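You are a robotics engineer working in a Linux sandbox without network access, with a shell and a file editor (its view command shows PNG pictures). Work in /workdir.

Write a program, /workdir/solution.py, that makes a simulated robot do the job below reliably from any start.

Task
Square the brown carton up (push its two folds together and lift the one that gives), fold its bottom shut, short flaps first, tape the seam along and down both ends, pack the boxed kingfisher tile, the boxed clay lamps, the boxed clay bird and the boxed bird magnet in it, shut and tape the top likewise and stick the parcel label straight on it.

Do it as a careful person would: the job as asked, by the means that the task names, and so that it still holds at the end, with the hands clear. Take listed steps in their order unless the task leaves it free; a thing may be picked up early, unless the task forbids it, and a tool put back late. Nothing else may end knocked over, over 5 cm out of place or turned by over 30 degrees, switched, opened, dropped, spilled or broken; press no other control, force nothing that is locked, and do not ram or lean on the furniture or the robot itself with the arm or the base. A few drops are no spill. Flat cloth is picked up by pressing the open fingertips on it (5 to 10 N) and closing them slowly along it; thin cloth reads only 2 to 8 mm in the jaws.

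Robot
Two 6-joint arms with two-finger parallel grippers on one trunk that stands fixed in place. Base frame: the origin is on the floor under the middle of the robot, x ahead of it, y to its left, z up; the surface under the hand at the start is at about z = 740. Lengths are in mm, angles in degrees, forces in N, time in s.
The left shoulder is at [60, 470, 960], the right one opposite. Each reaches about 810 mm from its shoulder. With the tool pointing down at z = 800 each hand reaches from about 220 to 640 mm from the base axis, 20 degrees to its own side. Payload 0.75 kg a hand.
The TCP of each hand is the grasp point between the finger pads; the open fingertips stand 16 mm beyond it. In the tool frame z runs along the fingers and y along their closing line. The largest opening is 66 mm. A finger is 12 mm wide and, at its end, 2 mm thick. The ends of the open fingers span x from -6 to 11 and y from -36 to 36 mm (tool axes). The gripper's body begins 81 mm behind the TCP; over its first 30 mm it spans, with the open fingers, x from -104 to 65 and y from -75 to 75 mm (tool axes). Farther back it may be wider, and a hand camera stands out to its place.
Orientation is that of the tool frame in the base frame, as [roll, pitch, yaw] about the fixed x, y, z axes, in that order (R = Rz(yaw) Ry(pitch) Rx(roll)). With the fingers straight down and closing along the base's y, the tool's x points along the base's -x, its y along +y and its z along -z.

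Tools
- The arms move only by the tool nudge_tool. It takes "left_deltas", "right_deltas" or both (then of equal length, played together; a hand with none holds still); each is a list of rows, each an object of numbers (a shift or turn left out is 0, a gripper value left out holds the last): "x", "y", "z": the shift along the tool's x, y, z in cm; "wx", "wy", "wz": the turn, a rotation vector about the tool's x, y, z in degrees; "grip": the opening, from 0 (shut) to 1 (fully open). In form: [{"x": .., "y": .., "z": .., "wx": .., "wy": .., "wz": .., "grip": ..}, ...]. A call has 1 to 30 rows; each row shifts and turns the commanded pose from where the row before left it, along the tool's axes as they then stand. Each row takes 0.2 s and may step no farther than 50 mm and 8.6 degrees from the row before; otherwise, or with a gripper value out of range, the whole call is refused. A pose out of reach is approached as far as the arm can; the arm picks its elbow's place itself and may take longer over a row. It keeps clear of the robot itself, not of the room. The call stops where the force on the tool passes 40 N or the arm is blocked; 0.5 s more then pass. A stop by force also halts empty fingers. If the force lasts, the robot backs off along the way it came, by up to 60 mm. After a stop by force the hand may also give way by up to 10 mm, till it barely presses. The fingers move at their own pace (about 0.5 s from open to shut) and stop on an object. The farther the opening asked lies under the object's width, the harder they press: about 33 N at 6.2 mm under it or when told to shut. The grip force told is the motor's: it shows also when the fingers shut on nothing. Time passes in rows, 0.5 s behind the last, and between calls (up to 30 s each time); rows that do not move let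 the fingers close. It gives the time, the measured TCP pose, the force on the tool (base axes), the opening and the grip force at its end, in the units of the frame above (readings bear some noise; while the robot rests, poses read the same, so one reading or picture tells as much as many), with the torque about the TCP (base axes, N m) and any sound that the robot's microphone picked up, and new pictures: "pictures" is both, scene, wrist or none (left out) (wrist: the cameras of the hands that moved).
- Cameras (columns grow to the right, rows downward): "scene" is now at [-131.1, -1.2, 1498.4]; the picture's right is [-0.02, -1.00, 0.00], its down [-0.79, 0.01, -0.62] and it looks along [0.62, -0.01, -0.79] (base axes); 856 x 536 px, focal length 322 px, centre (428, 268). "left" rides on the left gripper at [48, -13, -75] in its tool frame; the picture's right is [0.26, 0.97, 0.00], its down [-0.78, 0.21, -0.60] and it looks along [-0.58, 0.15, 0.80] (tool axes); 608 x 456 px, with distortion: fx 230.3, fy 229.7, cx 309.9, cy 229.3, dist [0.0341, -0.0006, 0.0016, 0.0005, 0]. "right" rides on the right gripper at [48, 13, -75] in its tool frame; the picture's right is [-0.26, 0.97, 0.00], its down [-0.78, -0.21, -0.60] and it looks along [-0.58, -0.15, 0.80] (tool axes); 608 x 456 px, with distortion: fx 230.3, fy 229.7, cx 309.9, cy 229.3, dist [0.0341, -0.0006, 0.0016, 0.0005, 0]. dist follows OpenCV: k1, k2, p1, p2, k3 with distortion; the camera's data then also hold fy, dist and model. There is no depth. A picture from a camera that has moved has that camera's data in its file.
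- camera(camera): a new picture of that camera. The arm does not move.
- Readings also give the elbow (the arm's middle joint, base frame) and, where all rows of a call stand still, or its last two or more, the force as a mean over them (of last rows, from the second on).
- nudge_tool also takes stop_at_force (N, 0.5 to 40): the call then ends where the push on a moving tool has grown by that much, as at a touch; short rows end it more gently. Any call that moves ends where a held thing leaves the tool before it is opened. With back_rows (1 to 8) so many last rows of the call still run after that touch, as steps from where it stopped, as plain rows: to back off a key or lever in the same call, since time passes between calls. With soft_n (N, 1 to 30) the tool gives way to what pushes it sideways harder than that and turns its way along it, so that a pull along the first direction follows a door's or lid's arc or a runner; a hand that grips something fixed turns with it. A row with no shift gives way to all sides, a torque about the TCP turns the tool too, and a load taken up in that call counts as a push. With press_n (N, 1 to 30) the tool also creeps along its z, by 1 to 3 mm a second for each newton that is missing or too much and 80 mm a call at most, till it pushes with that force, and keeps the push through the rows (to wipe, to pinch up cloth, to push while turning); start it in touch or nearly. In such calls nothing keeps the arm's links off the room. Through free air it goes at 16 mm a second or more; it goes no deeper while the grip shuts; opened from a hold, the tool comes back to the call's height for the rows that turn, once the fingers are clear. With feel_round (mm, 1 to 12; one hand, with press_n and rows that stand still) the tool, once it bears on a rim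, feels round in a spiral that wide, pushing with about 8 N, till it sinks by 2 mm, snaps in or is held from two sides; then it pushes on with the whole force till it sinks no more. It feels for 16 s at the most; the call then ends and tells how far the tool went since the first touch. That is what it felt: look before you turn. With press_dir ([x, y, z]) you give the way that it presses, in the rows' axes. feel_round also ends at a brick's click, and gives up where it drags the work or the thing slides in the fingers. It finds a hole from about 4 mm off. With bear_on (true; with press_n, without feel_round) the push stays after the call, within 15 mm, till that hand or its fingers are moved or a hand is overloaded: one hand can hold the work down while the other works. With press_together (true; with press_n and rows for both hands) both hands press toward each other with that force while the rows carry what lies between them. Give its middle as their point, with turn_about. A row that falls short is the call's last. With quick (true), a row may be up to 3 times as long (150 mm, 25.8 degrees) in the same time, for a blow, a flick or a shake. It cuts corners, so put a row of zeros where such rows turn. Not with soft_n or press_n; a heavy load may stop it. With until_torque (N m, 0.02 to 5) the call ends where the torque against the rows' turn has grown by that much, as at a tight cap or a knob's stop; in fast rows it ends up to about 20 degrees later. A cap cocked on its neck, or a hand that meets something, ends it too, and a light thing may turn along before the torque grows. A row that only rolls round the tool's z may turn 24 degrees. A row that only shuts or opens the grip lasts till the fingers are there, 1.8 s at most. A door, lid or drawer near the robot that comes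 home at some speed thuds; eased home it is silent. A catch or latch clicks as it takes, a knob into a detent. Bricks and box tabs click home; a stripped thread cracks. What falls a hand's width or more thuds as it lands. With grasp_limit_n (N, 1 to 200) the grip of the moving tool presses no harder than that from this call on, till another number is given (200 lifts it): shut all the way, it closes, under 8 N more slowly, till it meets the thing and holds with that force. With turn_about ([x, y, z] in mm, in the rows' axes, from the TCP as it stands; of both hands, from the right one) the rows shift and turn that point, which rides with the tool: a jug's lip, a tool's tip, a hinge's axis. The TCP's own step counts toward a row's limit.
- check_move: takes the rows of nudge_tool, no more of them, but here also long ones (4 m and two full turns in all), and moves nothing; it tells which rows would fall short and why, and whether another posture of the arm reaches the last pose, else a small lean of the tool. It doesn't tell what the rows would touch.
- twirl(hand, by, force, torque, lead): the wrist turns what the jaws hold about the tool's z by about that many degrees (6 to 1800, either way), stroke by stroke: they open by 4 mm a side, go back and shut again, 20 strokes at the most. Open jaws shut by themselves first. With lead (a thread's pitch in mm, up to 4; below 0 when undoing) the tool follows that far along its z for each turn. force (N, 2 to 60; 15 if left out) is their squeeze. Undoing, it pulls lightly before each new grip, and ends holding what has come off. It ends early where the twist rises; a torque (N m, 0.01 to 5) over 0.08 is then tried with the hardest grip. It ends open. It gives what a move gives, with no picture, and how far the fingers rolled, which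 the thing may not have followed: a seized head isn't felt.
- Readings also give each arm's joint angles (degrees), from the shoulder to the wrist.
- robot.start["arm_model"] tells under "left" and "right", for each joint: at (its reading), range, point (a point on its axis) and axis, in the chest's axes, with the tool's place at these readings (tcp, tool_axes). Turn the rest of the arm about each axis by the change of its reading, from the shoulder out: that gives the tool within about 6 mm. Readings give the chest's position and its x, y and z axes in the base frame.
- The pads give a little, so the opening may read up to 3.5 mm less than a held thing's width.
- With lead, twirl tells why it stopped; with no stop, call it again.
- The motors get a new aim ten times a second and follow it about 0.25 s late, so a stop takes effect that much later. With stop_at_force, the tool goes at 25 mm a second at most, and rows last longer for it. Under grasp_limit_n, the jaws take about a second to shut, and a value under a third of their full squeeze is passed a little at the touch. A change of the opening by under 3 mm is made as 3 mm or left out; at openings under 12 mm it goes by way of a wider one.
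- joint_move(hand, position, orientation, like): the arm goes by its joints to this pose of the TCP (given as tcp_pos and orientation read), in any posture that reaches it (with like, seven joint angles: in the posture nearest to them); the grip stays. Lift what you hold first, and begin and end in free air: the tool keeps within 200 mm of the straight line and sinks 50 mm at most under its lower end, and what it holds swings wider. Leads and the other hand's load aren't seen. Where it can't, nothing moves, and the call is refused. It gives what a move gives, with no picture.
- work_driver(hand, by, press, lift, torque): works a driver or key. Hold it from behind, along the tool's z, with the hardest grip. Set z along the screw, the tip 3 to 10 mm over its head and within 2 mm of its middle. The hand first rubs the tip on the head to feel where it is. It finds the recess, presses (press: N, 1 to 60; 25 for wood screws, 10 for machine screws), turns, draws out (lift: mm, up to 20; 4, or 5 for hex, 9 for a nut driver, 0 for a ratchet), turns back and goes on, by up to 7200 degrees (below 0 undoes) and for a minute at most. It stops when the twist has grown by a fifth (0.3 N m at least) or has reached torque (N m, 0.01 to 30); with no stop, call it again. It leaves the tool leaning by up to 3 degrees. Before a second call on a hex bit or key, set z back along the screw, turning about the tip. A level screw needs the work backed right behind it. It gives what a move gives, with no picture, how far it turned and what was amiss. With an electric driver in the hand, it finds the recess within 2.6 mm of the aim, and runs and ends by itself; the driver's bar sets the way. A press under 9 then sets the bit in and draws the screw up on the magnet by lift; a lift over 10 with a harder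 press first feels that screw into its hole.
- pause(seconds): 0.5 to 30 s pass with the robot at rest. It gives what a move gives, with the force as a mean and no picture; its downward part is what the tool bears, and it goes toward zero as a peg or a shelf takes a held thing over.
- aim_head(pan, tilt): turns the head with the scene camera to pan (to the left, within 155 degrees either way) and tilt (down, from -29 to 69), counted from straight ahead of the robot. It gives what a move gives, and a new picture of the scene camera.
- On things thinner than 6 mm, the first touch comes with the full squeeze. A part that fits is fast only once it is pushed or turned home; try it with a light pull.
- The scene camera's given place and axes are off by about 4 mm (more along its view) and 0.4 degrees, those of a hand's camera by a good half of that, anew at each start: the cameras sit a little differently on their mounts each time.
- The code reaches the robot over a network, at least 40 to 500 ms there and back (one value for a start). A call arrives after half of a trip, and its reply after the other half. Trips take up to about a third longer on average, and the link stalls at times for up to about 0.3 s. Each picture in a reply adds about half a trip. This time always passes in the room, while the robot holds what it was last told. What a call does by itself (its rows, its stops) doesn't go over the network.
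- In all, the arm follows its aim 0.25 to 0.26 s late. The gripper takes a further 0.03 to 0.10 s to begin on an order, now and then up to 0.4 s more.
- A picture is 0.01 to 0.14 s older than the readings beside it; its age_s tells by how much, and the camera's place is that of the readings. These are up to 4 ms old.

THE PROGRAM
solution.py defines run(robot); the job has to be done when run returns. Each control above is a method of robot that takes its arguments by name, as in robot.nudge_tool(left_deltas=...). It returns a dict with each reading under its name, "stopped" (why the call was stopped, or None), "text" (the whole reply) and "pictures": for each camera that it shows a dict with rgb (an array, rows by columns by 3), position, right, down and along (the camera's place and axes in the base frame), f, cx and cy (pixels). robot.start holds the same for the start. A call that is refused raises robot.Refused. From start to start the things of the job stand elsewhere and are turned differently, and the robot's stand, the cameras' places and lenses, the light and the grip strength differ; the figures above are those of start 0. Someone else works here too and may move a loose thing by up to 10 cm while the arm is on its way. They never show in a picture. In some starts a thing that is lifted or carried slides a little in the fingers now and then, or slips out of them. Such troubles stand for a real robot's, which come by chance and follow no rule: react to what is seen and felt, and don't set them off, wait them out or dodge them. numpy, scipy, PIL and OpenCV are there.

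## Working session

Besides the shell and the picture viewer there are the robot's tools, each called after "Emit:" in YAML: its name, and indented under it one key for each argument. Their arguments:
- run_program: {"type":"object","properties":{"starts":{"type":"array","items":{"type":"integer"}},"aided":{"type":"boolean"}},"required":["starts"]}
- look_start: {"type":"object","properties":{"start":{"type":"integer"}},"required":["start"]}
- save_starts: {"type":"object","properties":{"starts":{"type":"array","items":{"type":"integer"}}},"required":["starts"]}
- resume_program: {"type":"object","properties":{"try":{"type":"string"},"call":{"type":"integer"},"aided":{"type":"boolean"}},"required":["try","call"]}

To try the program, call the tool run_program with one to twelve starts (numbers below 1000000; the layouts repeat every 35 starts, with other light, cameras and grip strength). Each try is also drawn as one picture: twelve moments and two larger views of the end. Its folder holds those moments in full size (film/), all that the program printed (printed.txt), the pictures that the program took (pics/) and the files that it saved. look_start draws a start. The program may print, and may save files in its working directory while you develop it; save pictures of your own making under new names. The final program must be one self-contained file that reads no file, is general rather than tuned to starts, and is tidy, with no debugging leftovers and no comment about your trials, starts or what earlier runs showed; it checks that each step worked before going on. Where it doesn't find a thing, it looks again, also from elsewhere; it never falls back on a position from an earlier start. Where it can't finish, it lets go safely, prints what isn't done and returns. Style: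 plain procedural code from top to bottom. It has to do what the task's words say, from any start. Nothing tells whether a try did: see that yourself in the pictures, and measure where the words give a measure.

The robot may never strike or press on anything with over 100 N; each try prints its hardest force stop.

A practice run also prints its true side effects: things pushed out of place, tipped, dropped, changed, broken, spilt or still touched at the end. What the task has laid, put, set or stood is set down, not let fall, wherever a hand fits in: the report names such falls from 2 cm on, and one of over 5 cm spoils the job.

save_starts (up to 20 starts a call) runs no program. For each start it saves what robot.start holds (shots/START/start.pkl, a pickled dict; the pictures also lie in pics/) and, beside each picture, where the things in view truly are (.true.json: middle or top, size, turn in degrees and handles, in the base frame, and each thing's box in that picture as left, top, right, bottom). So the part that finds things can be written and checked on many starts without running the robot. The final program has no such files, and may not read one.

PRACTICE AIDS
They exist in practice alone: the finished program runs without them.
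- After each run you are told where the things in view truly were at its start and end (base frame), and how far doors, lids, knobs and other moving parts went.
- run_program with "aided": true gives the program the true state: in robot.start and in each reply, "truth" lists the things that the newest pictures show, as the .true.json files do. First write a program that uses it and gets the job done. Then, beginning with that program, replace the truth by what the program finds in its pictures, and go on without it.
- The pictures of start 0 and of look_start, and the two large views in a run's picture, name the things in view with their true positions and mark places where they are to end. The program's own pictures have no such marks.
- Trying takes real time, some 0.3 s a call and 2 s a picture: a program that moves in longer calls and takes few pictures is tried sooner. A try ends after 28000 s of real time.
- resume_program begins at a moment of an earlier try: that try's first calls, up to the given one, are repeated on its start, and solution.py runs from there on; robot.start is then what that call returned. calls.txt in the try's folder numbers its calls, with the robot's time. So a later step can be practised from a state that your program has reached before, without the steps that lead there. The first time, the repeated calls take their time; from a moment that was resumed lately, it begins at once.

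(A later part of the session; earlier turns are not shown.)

Emit:
run_program:
  starts: [4,7,30]
  aided: true

```text
start 4: the program ran to its end; ended at 173 s after 143 calls; force stops 0; side effects: sh board b was pushed out of place; picture: runs/067_start4/film.png
truly, at the start (base frame, mm): brown carton middle [415.0, 11.0, 742.0], turned -81.0 degrees; boxed kingfisher tile middle [318.0, 200.0, 765.0], turned -107.0 degrees; brown carton inside top [371.0, 4.0, 818.0], turned -81.0 degrees; boxed clay lamps middle [581.0, 234.0, 767.0], turned -30.0 degrees; boxed clay bird middle [355.0, 369.0, 770.0], turned 150.0 degrees; boxed bird magnet middle [455.0, 370.0, 763.0], turned 63.0 degrees; parcel label middle [432.0, -473.0, 827.0], turned -93.0 degrees; brown carton back bottom flap middle [352.0, -151.0, 751.0], turned to 0.0 degrees (shut 90.0, open 0.0); brown carton front bottom flap middle [327.0, -3.0, 742.0], turned to 0.0 degrees (shut 90.0, open 0.0); brown carton left bottom flap middle [326.0, 27.0, 748.0], turned to 0.0 degrees (shut 90.0, open 0.0); brown carton back wall middle [439.0, -136.0, 751.0], turned to 178.0 degrees (shut 90.0, open 0.0); brown carton left wall middle [410.0, 41.0, 748.0], turned to 2.0 degrees (shut 90.0, open 0.0); brown carton back top flap middle [527.0, -122.0, 751.0], turned to 0.0 degrees (shut 90.0, open 0.0); order ware board middle [445.0, 301.0, 746.0], turned -86.0 degrees; brown carton front top flap middle [502.0, 26.0, 742.0], turned to 0.0 degrees (shut 90.0, open 0.0); brown carton left top flap middle [494.0, 55.0, 748.0], turned to 0.0 degrees (shut 90.0, open 0.0)
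truly, at the end (base frame, mm): brown carton middle [382.0, -128.0, 742.0], turned -80.0 degrees; boxed kingfisher tile middle [318.0, 200.0, 765.0], turned -107.0 degrees; brown carton inside top [338.0, -136.0, 819.0], turned -80.0 degrees; boxed clay lamps middle [581.0, 234.0, 767.0], turned -30.0 degrees; boxed clay bird middle [355.0, 369.0, 770.0], turned 150.0 degrees; boxed bird magnet middle [455.0, 370.0, 763.0], turned 63.0 degrees; parcel label middle [442.0, -582.0, 827.0], turned -80.0 degrees; brown carton back wall middle [408.0, -276.0, 751.0], turned to 178.0 degrees (shut 90.0, open 0.0); brown carton back bottom flap middle [320.0, -291.0, 751.0], turned to 0.1 degrees (shut 90.0, open 0.0); brown carton left wall middle [377.0, -99.0, 748.0], turned to 2.0 degrees (shut 90.0, open 0.0); brown carton back top flap middle [495.0, -261.0, 751.0], turned to 0.0 degrees (shut 90.0, open 0.0); blue tape gun middle [427.0, -483.0, 781.0], turned 17.0 degrees; brown carton left bottom flap middle [293.0, -113.0, 748.0], turned to 0.1 degrees (shut 90.0, open 0.0); brown carton left top flap middle [461.0, -84.0, 748.0], turned to 0.1 degrees (shut 90.0, open 0.0); brown carton front bottom flap middle [295.0, -144.0, 742.0], turned to -0.0 degrees (shut 90.0, open 0.0); brown carton front top flap middle [470.0, -113.0, 742.0], turned to 0.2 degrees (shut 90.0, open 0.0)
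truly, parts that move: brown carton back bottom flap turns from 90 (shut) to 0 (open) degrees: 0 at the start, 0 to 0.1 on the way, 0.1 at the end; brown carton front bottom flap turns from 90 (shut) to 0 (open) degrees: 0 at the start, 0 to 0.1 on the way, -0 at the end; brown carton left bottom flap turns from 90 (shut) to 0 (open) degrees: 0 at the start, 0 to 0.1 on the way, 0.1 at the end; brown carton back wall turns from 90 (shut) to 0 (open) degrees: 178 at the start, 167.5 to 178 on the way, 178 at the end; brown carton left wall turns from 90 (shut) to 0 (open) degrees: 2 at the start, 2 to 12.5 on the way, 2 at the end; brown carton back top flap turns from 90 (shut) to 0 (open) degrees: 0 at the start, 0 to 0 on the way, 0 at the end; brown carton front top flap turns from 90 (shut) to 0 (open) degrees: 0 at the start, 0 to 0.2 on the way, 0.2 at the end; brown carton left top flap turns from 90 (shut) to 0 (open) degrees: 0 at the start, 0 to 0.1 on the way, 0.1 at the end
calib px 0.28 n 412 z peaks [738.5 739.5 747.5 753.5] [17 13  6  6] [array([ 0.3,  0.1,  0.2, -0.9,  1.1, -1.3]), array([-0.6, -0.2,  0.3,  1.7,  1.2,  3.4])]
== CK 28  t 34.9
H10.5 z0 -0.7[-4.5/2.5 1.1/9.5 F-8,7 1,-0] P23[-1.8/2.3 -1.2/10.5 F-32,9 27,-1 W2.4 t0 z752][-1.4/2.3 -1.4/18.4 F-34,9 27,-2 W5.4 t0 z760][-0.8/2.3 -2.6/28.7 F-31,8 25,-1 W9.4 t0 z770][-0.5/2.3 -3.6/36.7 F-29,7 24,0 W12.5 t0 z778]
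H9 z0 3.5[-3.5/2.3 0.4/12.3 F-9,7 1,-1] P48[33.9/13.8 -56.3/18.8 F-5,-0 1,-1 W2 t0 z751][34.5/14.3 -56.0/31.1 F-1,-0 0,-3 W2 t0 z751][35.2/14.7 -56.4/38.6 F-1,-0 -0,-3 W2 t0 z751][35.6/15.1 -57.9/47.7 F-1,-1 -0,-2 W2 t0 z751]
H7.5 z0 15.6[-4.0/2.2 -0.6/23.5 F-9,9 -1,-3] P48[32.1/9.4 -36.8/35.6 F-13,0 0,-2 W2 t1 z753][32.3/9.4 -35.4/43.8 F-15,0 0,-3 W2 t1 z753][32.6/9.4 -38.4/50.5 F-14,1 1,-3 W2 t1 z753][32.7/9.4 -44.1/59.7 F-14,0 1,-3 W2 t1 z753]
H6 z0 13.6[-3.9/2.2 0.2/20.5 F-11,9 -5,11] P48[29.7/10.1 -36.8/20.9 F-13,0 1,1 W2 t1 z753][29.8/10.2 -36.6/33.7 F-15,-0 0,-3 W2 t1 z753][30.0/10.3 -36.8/42.0 F-15,-0 0,-3 W2 t1 z753][30.1/10.4 -38.2/51.2 F-14,0 -1,-3 W2 t1 z753]
H3 z0 15.3[-2.5/2.3 -0.1/18.4 F-8,6 -3,8] P48[28.7/15.7 -39.8/16.9 F-14,1 1,1 W2 t2 z755][28.9/15.7 -40.3/27.6 F-17,1 -0,-3 W2 t2 z755][29.1/15.7 -40.4/35.9 F-16,1 -0,-3 W2 t2 z755][29.2/15.7 -41.6/44.6 F-16,1 0,-3 W2 t2 z755]

start 7: the program ran to its end; ended at 199 s after 140 calls; force stops 0; side effects: none; picture: runs/067_start7/film.png
truly, at the start (base frame, mm): brown carton middle [479.0, 98.0, 742.0], turned -104.0 degrees; boxed kingfisher tile middle [388.0, 498.0, 765.0], turned -99.0 degrees; brown carton inside top [436.0, 108.0, 818.0], turned -104.0 degrees; boxed clay lamps middle [518.0, 531.0, 766.0], turned 93.0 degrees; boxed clay bird middle [389.0, 405.0, 770.0], turned -10.0 degrees; boxed bird magnet middle [573.0, 275.0, 763.0], turned 34.0 degrees; parcel label middle [469.0, -381.0, 827.0], turned -92.0 degrees; brown carton back bottom flap middle [358.0, -27.0, 751.0], turned to 0.0 degrees (shut 90.0, open 0.0); brown carton back wall middle [444.0, -48.0, 751.0], turned to 178.0 degrees (shut 90.0, open 0.0); order ware board middle [482.0,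 386.0, 746.0], turned -87.0 degrees; brown carton front bottom flap middle [393.0, 118.0, 742.0], turned to 0.0 degrees (shut 90.0, open 0.0); brown carton left bottom flap middle [404.0, 147.0, 748.0], turned to 0.0 degrees (shut 90.0, open 0.0); brown carton back top flap middle [531.0, -69.0, 751.0], turned to 0.0 degrees (shut 90.0, open 0.0); brown carton left wall middle [486.0, 127.0, 748.0], turned to 2.0 degrees (shut 90.0, open 0.0); brown carton front top flap middle [566.0, 77.0, 742.0], turned to 0.0 degrees (shut 90.0, open 0.0); brown carton left top flap middle [569.0, 107.0, 748.0], turned to 0.0 degrees (shut 90.0, open 0.0)
truly, at the end (base frame, mm): brown carton middle [482.0, 100.0, 742.0], turned -107.0 degrees; boxed kingfisher tile middle [388.0, 498.0, 765.0], turned -99.0 degrees; brown carton inside top [439.0, 113.0, 818.0], turned -107.0 degrees; boxed clay lamps middle [518.0, 531.0, 766.0], turned 93.0 degrees; boxed clay bird middle [389.0, 405.0, 770.0], turned -10.0 degrees; parcel label middle [469.0, -381.0, 827.0], turned -92.0 degrees; brown carton back wall middle [439.0, -44.0, 751.0], turned to 178.0 degrees (shut 90.0, open 0.0); brown carton left wall middle [490.0, 129.0, 748.0], turned to 2.0 degrees (shut 90.0, open 0.0); brown carton left bottom flap middle [409.0, 153.0, 748.0], turned to 0.0 degrees (shut 90.0, open 0.0); brown carton back bottom flap middle [354.0, -18.0, 751.0], turned to 0.1 degrees (shut 90.0, open 0.0); brown carton front bottom flap middle [396.0, 125.0, 742.0], turned to 0.0 degrees (shut 90.0, open 0.0); brown carton back top flap middle [524.0, -69.0, 751.0], turned to 0.0 degrees (shut 90.0, open 0.0); order ware board middle [482.0, 386.0, 746.0], turned -87.0 degrees; brown carton left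 top flap middle [572.0, 105.0, 748.0], turned to 0.0 degrees (shut 90.0, open 0.0); blue tape gun middle [468.0, -249.0, 781.0], turned -2.0 degrees; brown carton front top flap middle [567.0, 75.0, 742.0], turned to 0.1 degrees (shut 90.0, open 0.0)
truly, parts that move: brown carton back bottom flap turns from 90 (shut) to 0 (open) degrees: 0 at the start, 0 to 0.1 on the way, 0.1 at the end; brown carton back wall turns from 90 (shut) to 0 (open) degrees: 178 at the start, 167 to 178 on the way, 178 at the end; brown carton front bottom flap turns from 90 (shut) to 0 (open) degrees: 0 at the start, 0 to 0 on the way, 0 at the end; brown carton left bottom flap turns from 90 (shut) to 0 (open) degrees: 0 at the start, 0 to 0 on the way, 0 at the end; brown carton back top flap turns from 90 (shut) to 0 (open) degrees: 0 at the start, 0 to 0 on the way, 0 at the end; brown carton left wall turns from 90 (shut) to 0 (open) degrees: 2 at the start, 2 to 13 on the way, 2 at the end; brown carton front top flap turns from 90 (shut) to 0 (open) degrees: 0 at the start, 0 to 0.1 on the way, 0.1 at the end; brown carton left top flap turns from 90 (shut) to 0 (open) degrees: 0 at the start, 0 to 0 on the way, 0 at the end
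calib px 0.27 n 335 z peaks [737.5 736.5 749.5 750.5] [18 15 12  9] [array([ 0.3,  0. ,  0.2,  0. , -2.1, -3. ]), array([-0.8,  0.3, -0.1,  1.4, -0.2, -0.8])]
== CK 28  t 41.9
H10.5 z0 -1.9[-0.7/1.6 1.2/8.6 F-3,2 5,3] P22[-2.7/1.3 -0.8/8.8 F-28,6 33,5 W2 t0 z751][-3.0/1.3 -1.5/14.9 F-26,5 25,-3 W4.4 t0 z757][-2.9/1.3 -2.9/24.3 F-27,5 27,-2 W8.2 t0 z767][-3.0/1.3 -4.2/33.5 F-27,7 27,-1 W11.6 t0 z776]
H9 z0 -1.9[-6.9/1.3 2.5/6.7 F-6,9 4,1] P26[-3.4/1.4 -1.6/9.0 F-29,4 32,5 W2 t0 z751][-4.0/1.5 -2.6/16.4 F-30,6 27,-3 W4.9 t0 z759][-4.1/1.5 -4.4/28.0 F-28,6 27,-2 W9.4 t0 z770][-4.1/1.4 -6.2/37.1 F-28,6 28,0 W13 t0 z779]
H7.5 z0 -2.1[-1.7/1.6 -0.1/5.8 F-2,1 5,-2] P23[-3.2/1.4 -1.4/7.5 F-28,7 32,-2 W3 t0 z754][-3.6/1.5 -2.5/10.5 F-27,4 26,-3 W4.3 t0 z757][-4.0/1.5 -3.6/21.2 F-26,4 27,-2 W8.3 t0 z767][-4.1/1.5 -5.8/33.1 F-26,5 26,-1 W13 t0 z779]
116 STOPPED stopped in row 4 (left hand): the arm was blocked (hand on something outside); the commanded pose is now the measured one
H6 z0 0.2[-1.9/2.0 0.1/6.3 F-3,2 -2,-2] P34[-3.6/2.0 -1.6/7.1 F-31,1 23,-3 W2.1 t0 z751][-4.2/1.8 -2.6/13.0 F-31,0 25,-3 W4.6 t0 z757] STOP
H3 z0 -0.4[-5.8/1.3 2.9/2.5 F-4,6 5,1] P22[-1.4/1.3 0.3/2.8 F-26,7 33,6 W2 t0 z751][-1.5/1.1 -0.1/5.0 F-26,8 25,-5 W2 t0 z753][-1.5/1.1 -0.1/12.9 F-25,7 26,-4 W2 t2 z758][-1.6/1.1 -0.9/22.7 F-25,7 26,-3 W2 t3 z765]

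start 30: the program ran to its end; ended at 193 s after 145 calls; force stops 0; side effects: none; picture: runs/067_start30/film.png
truly, at the start (base frame, mm): brown carton middle [466.0, 204.0, 742.0], turned -97.0 degrees; boxed kingfisher tile middle [390.0, 388.0, 765.0], turned 34.0 degrees; brown carton inside top [421.0, 210.0, 818.0], turned -97.0 degrees; boxed clay lamps middle [608.0, 396.0, 767.0], turned 79.0 degrees; boxed clay bird middle [591.0, 508.0, 770.0], turned -9.0 degrees; boxed bird magnet middle [490.0, 583.0, 763.0], turned -17.0 degrees; parcel label middle [482.0, -274.0, 827.0], turned -93.0 degrees; brown carton back bottom flap middle [359.0, 67.0, 751.0], turned to 0.0 degrees (shut 90.0, open 0.0); brown carton back wall middle [447.0, 55.0, 751.0], turned to 178.0 degrees (shut 90.0, open 0.0); brown carton front bottom flap middle [378.0, 215.0, 742.0], turned to 0.0 degrees (shut 90.0, open 0.0); order ware board middle [463.0, 478.0, 746.0], turned -88.0 degrees; brown carton left bottom flap middle [385.0, 245.0, 748.0], turned to 0.0 degrees (shut 90.0, open 0.0); brown carton back top flap middle [535.0, 44.0, 751.0], turned to 0.0 degrees (shut 90.0, open 0.0); blue tape gun middle [483.0, -141.0, 781.0], turned -3.0 degrees; brown carton left wall middle [469.0, 234.0, 748.0], turned to 2.0 degrees (shut 90.0, open 0.0); packing ware board middle [481.0, -208.0, 746.0], turned -93.0 degrees
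truly, at the end (base frame, mm): brown carton middle [471.0, 187.0, 744.0], turned -101.0 degrees; boxed kingfisher tile middle [390.0, 388.0, 765.0], turned 34.0 degrees; brown carton inside top [425.0, 196.0, 819.0], turned -101.0 degrees; boxed clay lamps middle [608.0, 396.0, 767.0], turned 79.0 degrees; boxed clay bird middle [591.0, 508.0, 770.0], turned -9.0 degrees; boxed bird magnet middle [490.0, 583.0, 763.0], turned -17.0 degrees; parcel label middle [482.0, -275.0, 827.0], turned -93.0 degrees; brown carton back wall middle [444.0, 39.0, 754.0], turned to 178.0 degrees (shut 90.0, open 0.0); brown carton left wall middle [477.0, 216.0, 750.0], turned to 2.0 degrees (shut 90.0, open 0.0); brown carton left bottom flap middle [393.0, 232.0, 749.0], turned to -1.3 degrees (shut 90.0, open 0.0); brown carton back bottom flap middle [356.0, 56.0, 752.0], turned to -1.1 degrees (shut 90.0, open 0.0); brown carton front bottom flap middle [384.0, 203.0, 742.0], turned to 1.7 degrees (shut 90.0, open 0.0); blue tape gun middle [484.0, -142.0, 781.0], turned -3.0 degrees; brown carton back top flap middle [531.0, 23.0, 758.0], turned to -1.3 degrees (shut 90.0, open 0.0); brown carton left top flap middle [560.0, 201.0, 753.0], turned to 0.0 degrees (shut 90.0, open 0.0); order ware board middle [463.0, 478.0, 746.0], turned -88.0 degrees
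truly, parts that move: brown carton back bottom flap turns from 90 (shut) to 0 (open) degrees: 0 at the start, -1.1 to 0 on the way, -1.1 at the end; brown carton back wall turns from 90 (shut) to 0 (open) degrees: 178 at the start, 175.4 to 178 on the way, 178 at the end; brown carton front bottom flap turns from 90 (shut) to 0 (open) degrees: 0 at the start, 0 to 2.3 on the way, 1.7 at the end; brown carton left bottom flap turns from 90 (shut) to 0 (open) degrees: 0 at the start, -1.7 to 0 on the way, -1.3 at the end; brown carton back top flap turns from 90 (shut) to 0 (open) degrees: 0 at the start, -1.5 to 0.9 on the way, -1.3 at the end; brown carton left wall turns from 90 (shut) to 0 (open) degrees: 2 at the start, 2 to 4.6 on the way, 2 at the end; brown carton left top flap turns from 90 (shut) to 0 (open) degrees: 0 at the start, 0 to 0 on the way, 0 at the end; brown carton front top flap turns from 90 (shut) to 0 (open) degrees: 0 at the start, 0 to 0 on the way, 0 at the end
calib px 0.29 n 311 z peaks [740.5 752.5 741.5 743.5] [22 14  9  8] [array([ 0.3, -0.1,  0.2, -1.2,  0.2, -0.6]), array([-0.1,  0.3, -0.5,  0.9,  0.7, -0. ])]
== CK 28  t 39.2
H10.5 z0 -0.8[-5.0/3.3 0.5/9.9 F-5,11 5,2] P26[-1.8/3.3 -0.9/10.8 F-29,9 32,3 W2 t0 z751][-1.5/3.4 -0.6/12.6 F-28,9 22,-4 W2.8 t0 z753][-1.0/3.7 0.0/13.7 F-26,7 19,-5 W3.3 t0 z754][-0.8/3.7 0.2/14.8 F-26,8 17,-7 W3.7 t0 z755]
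H9 z0 -0.8[-6.4/3.2 -0.0/6.4 F-7,16 2,1] P22[-3.3/3.4 -2.2/9.3 F-28,11 29,5 W2 t0 z751][-2.6/3.6 -1.6/10.2 F-25,8 21,-4 W2.3 t0 z752][-0.5/3.4 0.4/11.2 F-24,9 15,-5 W2.8 t0 z753][1.0/3.4 1.9/12.2 F-23,8 11,-6 W3 t0 z754]
H7.5 z0 2.5[-6.2/3.2 2.1/10.2 F-8,15 5,1] P25[-2.9/3.5 -1.9/10.7 F-28,11 30,2 W2 t0 z751][-2.8/3.5 -1.6/12.0 F-28,10 24,-5 W2.5 t0 z752][-2.8/3.7 -1.9/13.0 F-28,10 19,-6 W3 t0 z753][-2.2/3.6 -1.7/14.1 F-27,8 16,-7 W3.3 t0 z754]
H6 z0 1.7[-5.1/3.4 1.3/7.8 F-7,16 -2,1] P31[-2.8/3.5 -1.8/7.2 F-32,8 23,9 W2 t0 z751][-2.7/3.6 -1.7/9.0 F-32,10 14,-6 W2.3 t0 z752][-2.6/3.6 -2.0/12.5 F-31,8 22,-7 W3 t0 z755][-2.3/3.6 -2.0/15.1 F-30,6 21,-7 W4.6 t0 z758]
H3 z0 6.1[-4.8/3.4 1.5/9.1 F-4,8 5,1] P23[-3.1/3.5 -1.9/10.9 F-28,9 28,6 W2.4 t2 z754][-2.8/3.5 -1.7/11.7 F-25,8 20,-4 W3 t2 z755][-2.0/3.5 -1.1/12.9 F-26,8 15,-6 W3.5 t1 z756][-1.9/3.5 -1.1/14.9 F-26,10 11,-8 W4.5 t0 z757]
```

```bash
cd /workdir && ls && wc -l src/*.py dev/*.py && cat src/a_core.py
```

```text
dev
pics
runs
shots
solution.py
src
start0
state
tmp
  461 src/a_core.py
  168 src/b_camera.py
   86 src/c_scene.py
  572 src/e_steps.py
   16 dev/aided.py
   33 dev/cam.py
   32 dev/col.py
   11 dev/crop.py
   14 dev/e1.py
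  124 dev/e2.py
   47 dev/h.py
   44 dev/kin.py
  125 dev/lib.py
   22 dev/sheet.py
   68 dev/truth.py
 1823 total
"""Square up a flat carton, tape its bottom, pack four boxed goods, tape its top and label it.

Lengths are in mm, angles in degrees, forces in N. A pose is (position, rotation matrix).
"""
import itertools
from types import SimpleNamespace

import cv2
import numpy as np
import scipy.sparse as sparse
from scipy.optimize import least_squares, minimize
from scipy.sparse.csgraph import connected_components
from scipy.spatial.transform import Rotation

X, Y, Z = np.eye(3)
HANDS = ("left", "right")
TABLE = 740.0
TIP = np.array([0, 0, 16.0])  # between the fingertips, tool axes
NOW = SimpleNamespace()       # the robot, its newest readings and what is known of the scene
ARM = {}                      # per hand: calibration, aim and command


class Failed(Exception):
    """A step did not work and could not be mended."""


# ---------------------------------------------------------------- geometry

def unit(v):
    v = np.asarray(v, float)
    return v / np.linalg.norm(v)


def cross(a, b):
    return np.array([a[1] * b[2] - a[2] * b[1], a[2] * b[0] - a[0] * b[2], a[0] * b[1] - a[1] * b[0]])


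def sin(a):
    return np.sin(np.radians(a))


def cos(a):
    return np.cos(np.radians(a))


def wrap(a, period=360):
    return (a + period / 2) % period - period / 2


def azimuth(v):
    return np.degrees(np.arctan2(v[1], v[0]))


def rot_y(a):
    c, s = cos(a), sin(a)
    return np.array([[c, 0, s], [0, 1, 0], [-s, 0, c]])


def rot_z(a):
    c, s = cos(a), sin(a)
    return np.array([[c, -s, 0], [s, c, 0], [0, 0, 1]])


def turn(vector):
    return Rotation.from_rotvec(vector, degrees=True).as_matrix()


def turn_of(matrix):
    return Rotation.from_matrix(matrix).as_rotvec(degrees=True)


def tool(along, x=None, y=None):
    """The tool's rotation with its fingers along a direction and its x or y near another."""
    z = unit(along)
    y = cross(z, x) if y is None else np.asarray(y, float)
    y = unit(y - z * (y @ z))
    return np.column_stack([cross(y, z), y, z])


def leaning(toward, tilt, roll=0):
    """The tool's rotation with its fingers down and its body leaning by `tilt` toward a level direction."""
    return tool(-toward * sin(tilt) - Z * cos(tilt), x=toward * cos(tilt) - Z * sin(tilt)) @ rot_z(roll)


def at(point, rotation, own=TIP):
    """The pose that brings the tool's point `own` to `point`."""
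    return np.asarray(point, float) - rotation @ own, rotation


# ---------------------------------------------------------------- the arms

SHOULDER = {"left": np.array([60.0, 470, 960]), "right": np.array([60.0, -470, 960])}
MIRROR = {"left": -1, "right": 1}
UPPER_ARM, ELBOW_SET, FOREARM, WRIST_TO_TCP = 305.85, 11.23, 300.0, 199.7
JOINT_LOW = np.array([-175, -104, 18, -175, -105, -175.0])
JOINT_HIGH = np.array([175, 70, 178, 175, 126, 175.0])
FRICTION = np.array([0.12, 0.5, 0.1, 0.13, 0.12, 0.15])  # lag of each joint, degrees
FRICTION_PER_LOAD = 0.075                                # further lag per N m
SAG = np.array([0, 0.17, 0.09, 0.5, 0.25, 0])            # degrees per N m of the arm's weight
GIVE = np.array([0.35, 0.235, 0.155, 0.85, 0.45, 1.5])   # degrees per N m of outer load
PLATFORM = (175.0, 833.0)                                # its front edge and its top
BODY = np.array([[-5, y, -95, 30] for y in (-55, 0, 55)]  # balls that cover the hand: x, y, z, radius
                + [[-88, 0, -122, 32], [52, 0, -87, 24], [0, 0, -150, 40], [0, 0, -200, 45]], float)


def links(hand, q):
    """TCP pose, elbow, wrist centre and joint axes for joint angles q."""
    s = MIRROR[hand]
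    base = rot_z(s * q[0])
    elbow = SHOULDER[hand] + base @ rot_y(q[1] + ELBOW_SET)[:, 2] * UPPER_ARM
    fore = base @ rot_y(q[1] + q[2])
    wrist = elbow + fore[:, 2] * FOREARM
    rolled = fore @ rot_z(s * q[3])
    rotation = rolled @ rot_y(q[4]) @ rot_z(s * q[5])
    axes = np.array([s * Z, base[:, 1], base[:, 1], s * fore[:, 2], rolled[:, 1], s * rotation[:, 2]])
    return wrist + rotation[:, 2] * WRIST_TO_TCP, rotation, elbow, wrist, axes


def forward(hand, q):
    return links(hand, q)[:2]


def inverse(hand, pose):
    """Both wrist postures that reach the pose; none if it is too far."""
    s = MIRROR[hand]
    w = pose[0] - pose[1][:, 2] * WRIST_TO_TCP - SHOULDER[hand]
    c = (w @ w - UPPER_ARM ** 2 - FOREARM ** 2) / (2 * UPPER_ARM * FOREARM)
    if abs(c) > 1:
        return []
    bend = np.degrees(np.arccos(c))
    lean = np.degrees(np.arctan2(np.hypot(w[0], w[1]), w[2]) - np.arctan2(FOREARM * sin(bend), UPPER_ARM + FOREARM * c))
    m = (rot_z(azimuth(w)) @ rot_y(lean + bend)).T @ pose[1]
    q4, q5, q6 = azimuth(m[:, 2]), np.degrees(np.arccos(np.clip(m[2, 2], -1, 1))), azimuth([-m[2, 0], m[2, 1]])
    arm = [s * azimuth(w), lean - ELBOW_SET, bend + ELBOW_SET]
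    return [np.array(arm + [s * q4, q5, s * q6]), np.array(arm + [s * wrap(q4 + 180), -q5, s * wrap(q6 + 180)])]


def nearest(hand, pose, near):
    options = [near + wrap(q - near) for q in inverse(hand, pose)]
    return min(options, key=lambda q: np.abs(q - near).sum(), default=None)


def margin(q):
    return -99 if q is None else np.minimum(q - JOINT_LOW, JOINT_HIGH - q).min()


def headroom(hand, q):
    """How far the gripper's body, its cameras and the wrist stay clear of the robot's platform."""
    p, rotation = forward(hand, q)
    points = p + BODY[:, :3] @ rotation.T
    ahead, above = points[:, 0] - PLATFORM[0], points[:, 2] - PLATFORM[1]
    return (np.hypot(np.maximum(ahead, 0), np.maximum(above, 0)) + np.minimum(np.maximum(ahead, above), 0) - BODY[:, 3]).min()


def command_for(hand, q, way, push):
    """The pose to ask for so that the soft joints come to q while the tool exerts `push`."""
    arm = ARM[hand]
    p, rotation, elbow, wrist, axes = links(hand, q)
    pivots = np.array([SHOULDER[hand], SHOULDER[hand], elbow, wrist, wrist, wrist])

    def torque(point, force):
        return (np.cross(point - pivots, force) * axes).sum(1) / 1000

    weight = (torque((SHOULDER[hand] + elbow) / 2, -7.85 * Z) * (np.arange(6) < 2)
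              + torque((elbow + wrist) / 2, -7.85 * Z) * (np.arange(6) < 3)
              + torque(wrist + 90 * rotation[:, 2], -8.8 * Z))
    outer = torque(p + rotation @ arm.load_at, -arm.load * Z) + torque(p + rotation @ arm.push_at, -push)
    lag = way * (FRICTION + FRICTION_PER_LOAD * np.abs(weight + outer))
    return q - arm.offset + lag - SAG * weight - GIVE * outer + arm.trim


def call(name, **arguments):
    reply = getattr(NOW.robot, name)(**arguments)
    NOW.read = {key: value for key, value in NOW.read.items() if "mean" not in key}
    NOW.read.update({key: value for key, value in reply.items() if key != "pictures"})
    return reply


def joints_read(hand):
    return np.delete(np.array(NOW.read[hand + "_joint angles"], float), 2)


def pose_read(hand):
    rotation = Rotation.from_euler("xyz", NOW.read[hand + "_orientation"], degrees=True).as_matrix()
    return np.array(NOW.read[hand + "_tcp_pos"], float), rotation


def joints(hand):
    """The true joint angles, refined by the finer pose reading."""
    rough = joints_read(hand)
    fine = nearest(hand, pose_read(hand), rough)
    if fine is None or np.abs(fine - rough).max() > 0.5:
        fine = rough
    return fine + ARM[hand].offset


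def where(hand, own=None):
    """The true pose of the tool, or the true place of one of its points."""
    p, rotation = forward(hand, joints(hand))
    return (p, rotation) if own is None else p + rotation @ own


def aim(hand):
    return forward(hand, ARM[hand].q)


def shifted(hand, by):
    p, rotation = aim(hand)
    return p + by, rotation


def force(hand):
    return np.array(NOW.read.get(hand + "_mean force") or NOW.read[hand + "_contact_force"], float)


def opening(hand):
    return NOW.read[hand + "_grip_width"]


def rebase(hand):
    """Take the place where the hand is as its aim and command, as the robot does after a stop."""
    arm = ARM[hand]
    arm.q, arm.command = joints(hand), pose_read(hand)
    arm.way, arm.trim, arm.push, arm.adrift = np.zeros(6), np.zeros(6), np.zeros(3), True


def play(paths, grip=None, push=None, rest=2, **options):
    """Run the hands along equally long lists of joint angles. True unless the robot stopped them."""
    commands = {}
    for hand, path in paths.items():
        arm = ARM[hand]
        before, after = arm.push, np.asarray((push or {}).get(hand, arm.push), float)
        commands[hand] = [arm.command]
        for k, q in enumerate(path):
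            step = q - arm.q
            arm.way = np.clip(arm.way + step / 0.1, -1, 1)
            arm.trim = arm.trim * np.exp(-np.abs(step) / 12)
            arm.q, arm.push = q, before + (after - before) * (k + 1) / len(path)
            commands[hand].append(forward(hand, command_for(hand, q, arm.way, arm.push)))
        arm.command = commands[hand][-1]
    rows = {hand: [] for hand in paths}
    for k in range(len(commands[hand]) - 1):
        steps = {h: (c[k][1].T @ (c[k + 1][0] - c[k][0]), turn_of(c[k][1].T @ c[k + 1][1])) for h, c in commands.items()}
        parts = 1 + int(max(max(np.linalg.norm(s) / 49, np.linalg.norm(w) / 8.5) for s, w in steps.values()))
        for h, (s, w) in steps.items():
            for i in range(parts):
                values = np.r_[turn(w * i / parts).T @ s / parts / 10, w / parts]
                rows[h].append(dict(zip(("x", "y", "z", "wx", "wy", "wz"), map(float, values))))
    for hand in rows:
        rows[hand] += [{} for _ in range(rest)]
        if grip and hand in grip:
            rows[hand][0]["grip"] = float(np.clip(grip[hand] / 66, 0, 1))
    for first in range(0, len(rows[hand]), 30):
        reply = call("nudge_tool", **{h + "_deltas": r[first:first + 30] for h, r in rows.items()}, **options)
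        NOW.stop = reply["stopped"] or ("short" if "out of reach" in reply["text"] else None)
        if NOW.stop:
            for h in paths:
                rebase(h)
            return False
    return True


def trace(routes, speed, spin, starts=None):
    """Joint paths that lead the hands together on straight lines through their poses; None if out of reach."""
    routes = {h: r if isinstance(r, list) else [r] for h, r in routes.items()}
    paths = {h: [starts[h] if starts else ARM[h].q] for h in routes}
    for k in range(max(map(len, routes.values()))):
        legs = {}
        for h, route in routes.items():
            (p, rotation), goal = forward(h, paths[h][-1]), route[min(k, len(route) - 1)]
            legs[h] = p, rotation, goal[0] - p, turn_of(rotation.T @ goal[1])
        count = max(1, int(np.ceil(5 * max(max(np.linalg.norm(s) / speed, np.linalg.norm(w) / spin) for _, _, s, w in legs.values()) - 0.05)))
        for h, (p, rotation, s, w) in legs.items():
            for share in np.arange(1, count + 1) / count:
                q = nearest(h, (p + s * share, rotation @ turn(w * share)), paths[h][-1])
                if margin(q) < min(0, margin(paths[h][0])):
                    return None
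                paths[h].append(q)
    return {h: path[1:] for h, path in paths.items()}


def by_hand(left, right):
    return {hand: value for hand, value in zip(HANDS, (left, right)) if value is not None}


def go(left=None, right=None, speed=150, spin=35, **options):
    """Move along straight lines through a pose or a list of poses for each hand."""
    paths = trace(by_hand(left, right), speed, spin)
    if paths is None:
        raise Failed("a pose is out of reach")
    if not play(paths, **options):
        raise Failed("a move was stopped: " + NOW.stop)


def both(routes, first, last=None, **options):
    """Move both hands to one pose of their routes, or along a stretch of them."""
    go(*[routes[hand][first] if last is None else routes[hand][first:last] for hand in HANDS], **options)


def posture(hand, pose):
    """The joint angles for a pose, with the forearm rolled least; None if out of reach."""
    return min((q for q in inverse(hand, pose) if margin(q) > 2), key=lambda q: abs(q[3]), default=None)


def room(hand, poses):
    """The degrees left to joint limits and to a straight wrist on the way through poses, and the first joint angles."""
    found = [(-99, None)]
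    for first in inverse(hand, poses[0]):
        path = trace({hand: list(poses)}, 200, 60, {hand: first})
        if path:
            spare = min(min(margin(q), abs(q[4]), headroom(hand, q)) for q in path[hand] + [first])
            found.append((spare - abs(first[3]) / 1000, first))
    return max(found, key=lambda item: item[0])


def roomiest(hand, options, route, enough=22):
    """The first option whose route has room enough, else the best one: its route, first joint angles and the option."""
    best = (3, None, None)
    for option in options:
        spare, first = room(hand, route(option))
        if spare > best[0]:
            best = spare, first, option
        if spare >= enough:
            break
    if best[1] is None:
        raise Failed("a pose is out of reach")
    return route(best[2]), best[1], best[2]


def begin_both(options, route, enough=22, **more):
    """Choose a route for each hand, go to where they begin and give the routes."""
    chosen = {hand: roomiest(hand, options, lambda option: route(hand, option), enough) for hand in HANDS}
    travel(*[chosen[hand][1] for hand in HANDS], **more)
    return {hand: chosen[hand][0] for hand in HANDS}


def glide(goals, **options):
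    """Move evenly by the joints to the angles given per hand."""
    count = 1
    for hand, q in goals.items():
        poses = [forward(hand, ARM[hand].q + (q - ARM[hand].q) * share) for share in np.linspace(0, 1, 9)]
        for a, b in zip(poses, poses[1:]):
            count = max(count, 8 * np.linalg.norm(a[0] - b[0]) / 44, np.linalg.norm(turn_of(a[1].T @ b[1])))
        count = max(count, np.abs(q - ARM[hand].q).max() / 11)
    shares = np.linspace(0, 1, int(np.ceil(count)) + 1)[1:]
    done = play({h: [ARM[h].q + (q - ARM[h].q) * share for share in shares] for h, q in goals.items()}, **options)
    if not done and NOW.stop != "short":
        raise Failed("a move was stopped: " + NOW.stop)
    for hand, q in goals.items():
        if not done or np.abs(joints(hand) - q).max() > 12:
            anchor(hand, q)


def swing(left=None, right=None, **options):
    """Move by the joints through free air. Rows cannot pass a straight wrist, so a short joint move does."""
    goals = by_hand(left, right)
    for hand in goals:
        if ARM[hand].adrift:
            anchor(hand, ARM[hand].q)
    straight = {h: ARM[h].q + (q - ARM[h].q) * ARM[h].q[4] / (ARM[h].q[4] - q[4]) for h, q in goals.items() if ARM[h].q[4] * q[4] < 0}
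    if straight:
        bend = {hand: np.eye(6)[4] * 13 * np.sign(goals[hand][4]) for hand in straight}
        glide({h: straight[h] - bend[h] if h in straight else (ARM[h].q + q) / 2 for h, q in goals.items()}, **options)
        for hand in straight:
            anchor(hand, straight[hand] + bend[hand])
    glide(goals, **options)


def balls(hand, q, width):
    """Middles and radii of balls that cover fingers, gripper and forearm."""
    p, rotation, elbow, wrist, _ = links(hand, q)
    fingers = [[0, side * (width / 2 + out), z, radius] for side in (-1, 1) for out, z, radius in ((0, 10, 8), (4, -10, 15), (8, -35, 22), (10, -62, 27))]
    own = np.vstack([fingers, BODY])
    forearm = wrist + np.outer(np.linspace(0.2, 1, 5), elbow - wrist)
    return np.vstack([p + own[:, :3] @ rotation.T, forearm]), np.r_[own[:, 3], [45] * 5]


def outside(points, block):
    """How far points lie outside a block given as (middle, axes, half sizes); below zero within it."""
    over = np.abs((points - block[0]) @ block[1]) - block[2]
    return np.linalg.norm(np.maximum(over, 0), axis=-1) + np.minimum(over.max(-1), 0)


def clearances(postures, blocks):
    """For joint angles of both arms: how clear each is of each block, and how clear they are of each other."""
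    (a, a_size), (b, b_size) = [balls(hand, postures[hand], opening(hand)) for hand in HANDS]
    apart = (np.linalg.norm(a[:, None] - b, axis=2) - a_size[:, None] - b_size).min()
    return np.array([apart - 15] + [(outside(p, block) - size).min() for p, size in ((a, a_size), (b, b_size)) for block in blocks])


def travel(left=None, right=None, **options):
    """Move to joint angles by a way that keeps clear of the things on the table, raising the arms as need be."""
    goals, blocks = by_hand(left, right), obstacles()
    start = {hand: ARM[hand].q for hand in HANDS}
    end = {**start, **goals}
    needed = np.minimum(20, np.minimum(clearances(start, blocks), clearances(end, blocks)) - 2)

    def aside(postures, up, out):
        return {h: np.maximum(q - [out, up, 0, 0, 0, 0], JOINT_LOW + 5) if h in goals else q for h, q in postures.items()}

    best = (-np.inf, None)
    detours = [(0, 0), (12, 0), (0, 14), (12, 14), (25, 0), (25, 25), (40, 15)]
    for first, last in sorted(((a, b) for a in detours for b in detours), key=lambda pair: np.sum(pair)):
        stops = [start] + [aside(start, *first)] * any(first) + [aside(end, *last)] * any(last) + [end]
        spare = min((clearances({h: a[h] + (b[h] - a[h]) * share for h in HANDS}, blocks) - needed).min()
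                    for a, b in zip(stops, stops[1:])
                    for share in np.linspace(0, 1, 3 + int(max(np.abs(a[h] - b[h]).max() for h in HANDS) / 7)))
        if spare > best[0] + 1:
            best = spare, stops
        if spare >= 0:
            break
    for stop in best[1][1:]:
        swing(*[stop[h] if h in goals else None for h in HANDS], rest=2 if stop is end else 0, **options)


def miss(hand, own=TIP):
    """How far a point of the tool lies from its aim."""
    p, rotation = aim(hand)
    return where(hand, own) - p - rotation @ own


def settle(*hands, within=1.0, own=TIP, tries=3):
    """In free air, trim the commands till the tools are at their aims."""
    for _ in range(tries):
        off = [h for h in hands if np.linalg.norm(miss(h, own)) > within and np.linalg.norm(force(h)) < 13]
        if not off:
            break
        for hand in off:
            arm = ARM[hand]
            rest = np.clip(arm.q - joints(hand), -1.5, 1.5)
            matters = np.abs(rest) > 0.06
            arm.way = np.where(matters, np.sign(rest), arm.way)
            arm.trim = arm.trim + rest * matters * 0.9
        play({h: [ARM[h].q] for h in off}, rest=1)


def jaws(limit=200, **widths):
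    """Open or shut the grippers to so many mm, pressing no harder than the limit."""
    rows = {h + "_deltas": [{"grip": float(np.clip(w / 66, 0, 1))}, {}] for h, w in widths.items()}
    call("nudge_tool", grasp_limit_n=limit, **rows)


def anchor(hand, q):
    """Send the arm to joint angles by an absolute command, so that the command is known exactly."""
    arm = ARM[hand]
    arm.way = np.where(np.abs(q - arm.q) > 0.3, np.sign(q - arm.q), arm.way)
    arm.q, arm.trim, arm.push, arm.adrift = q, np.zeros(6), np.zeros(3), False
    asked = command_for(hand, q, arm.way, arm.push)
    arm.command = forward(hand, asked)
    angles = Rotation.from_matrix(arm.command[1]).as_euler("xyz", degrees=True)
    reply = call("joint_move", hand=hand, position=arm.command[0].tolist(), orientation=angles.tolist(),
                 like=np.insert(asked, 2, 0).tolist())
    if reply["stopped"]:
        rebase(hand)


def wake(robot):
    NOW.robot, NOW.read = robot, {key: value for key, value in robot.start.items() if key != "pictures"}
    for hand in HANDS:
        ARM[hand] = SimpleNamespace(offset=np.zeros(6), load=0.0, load_at=np.zeros(3), push_at=TIP)
        rebase(hand)
```

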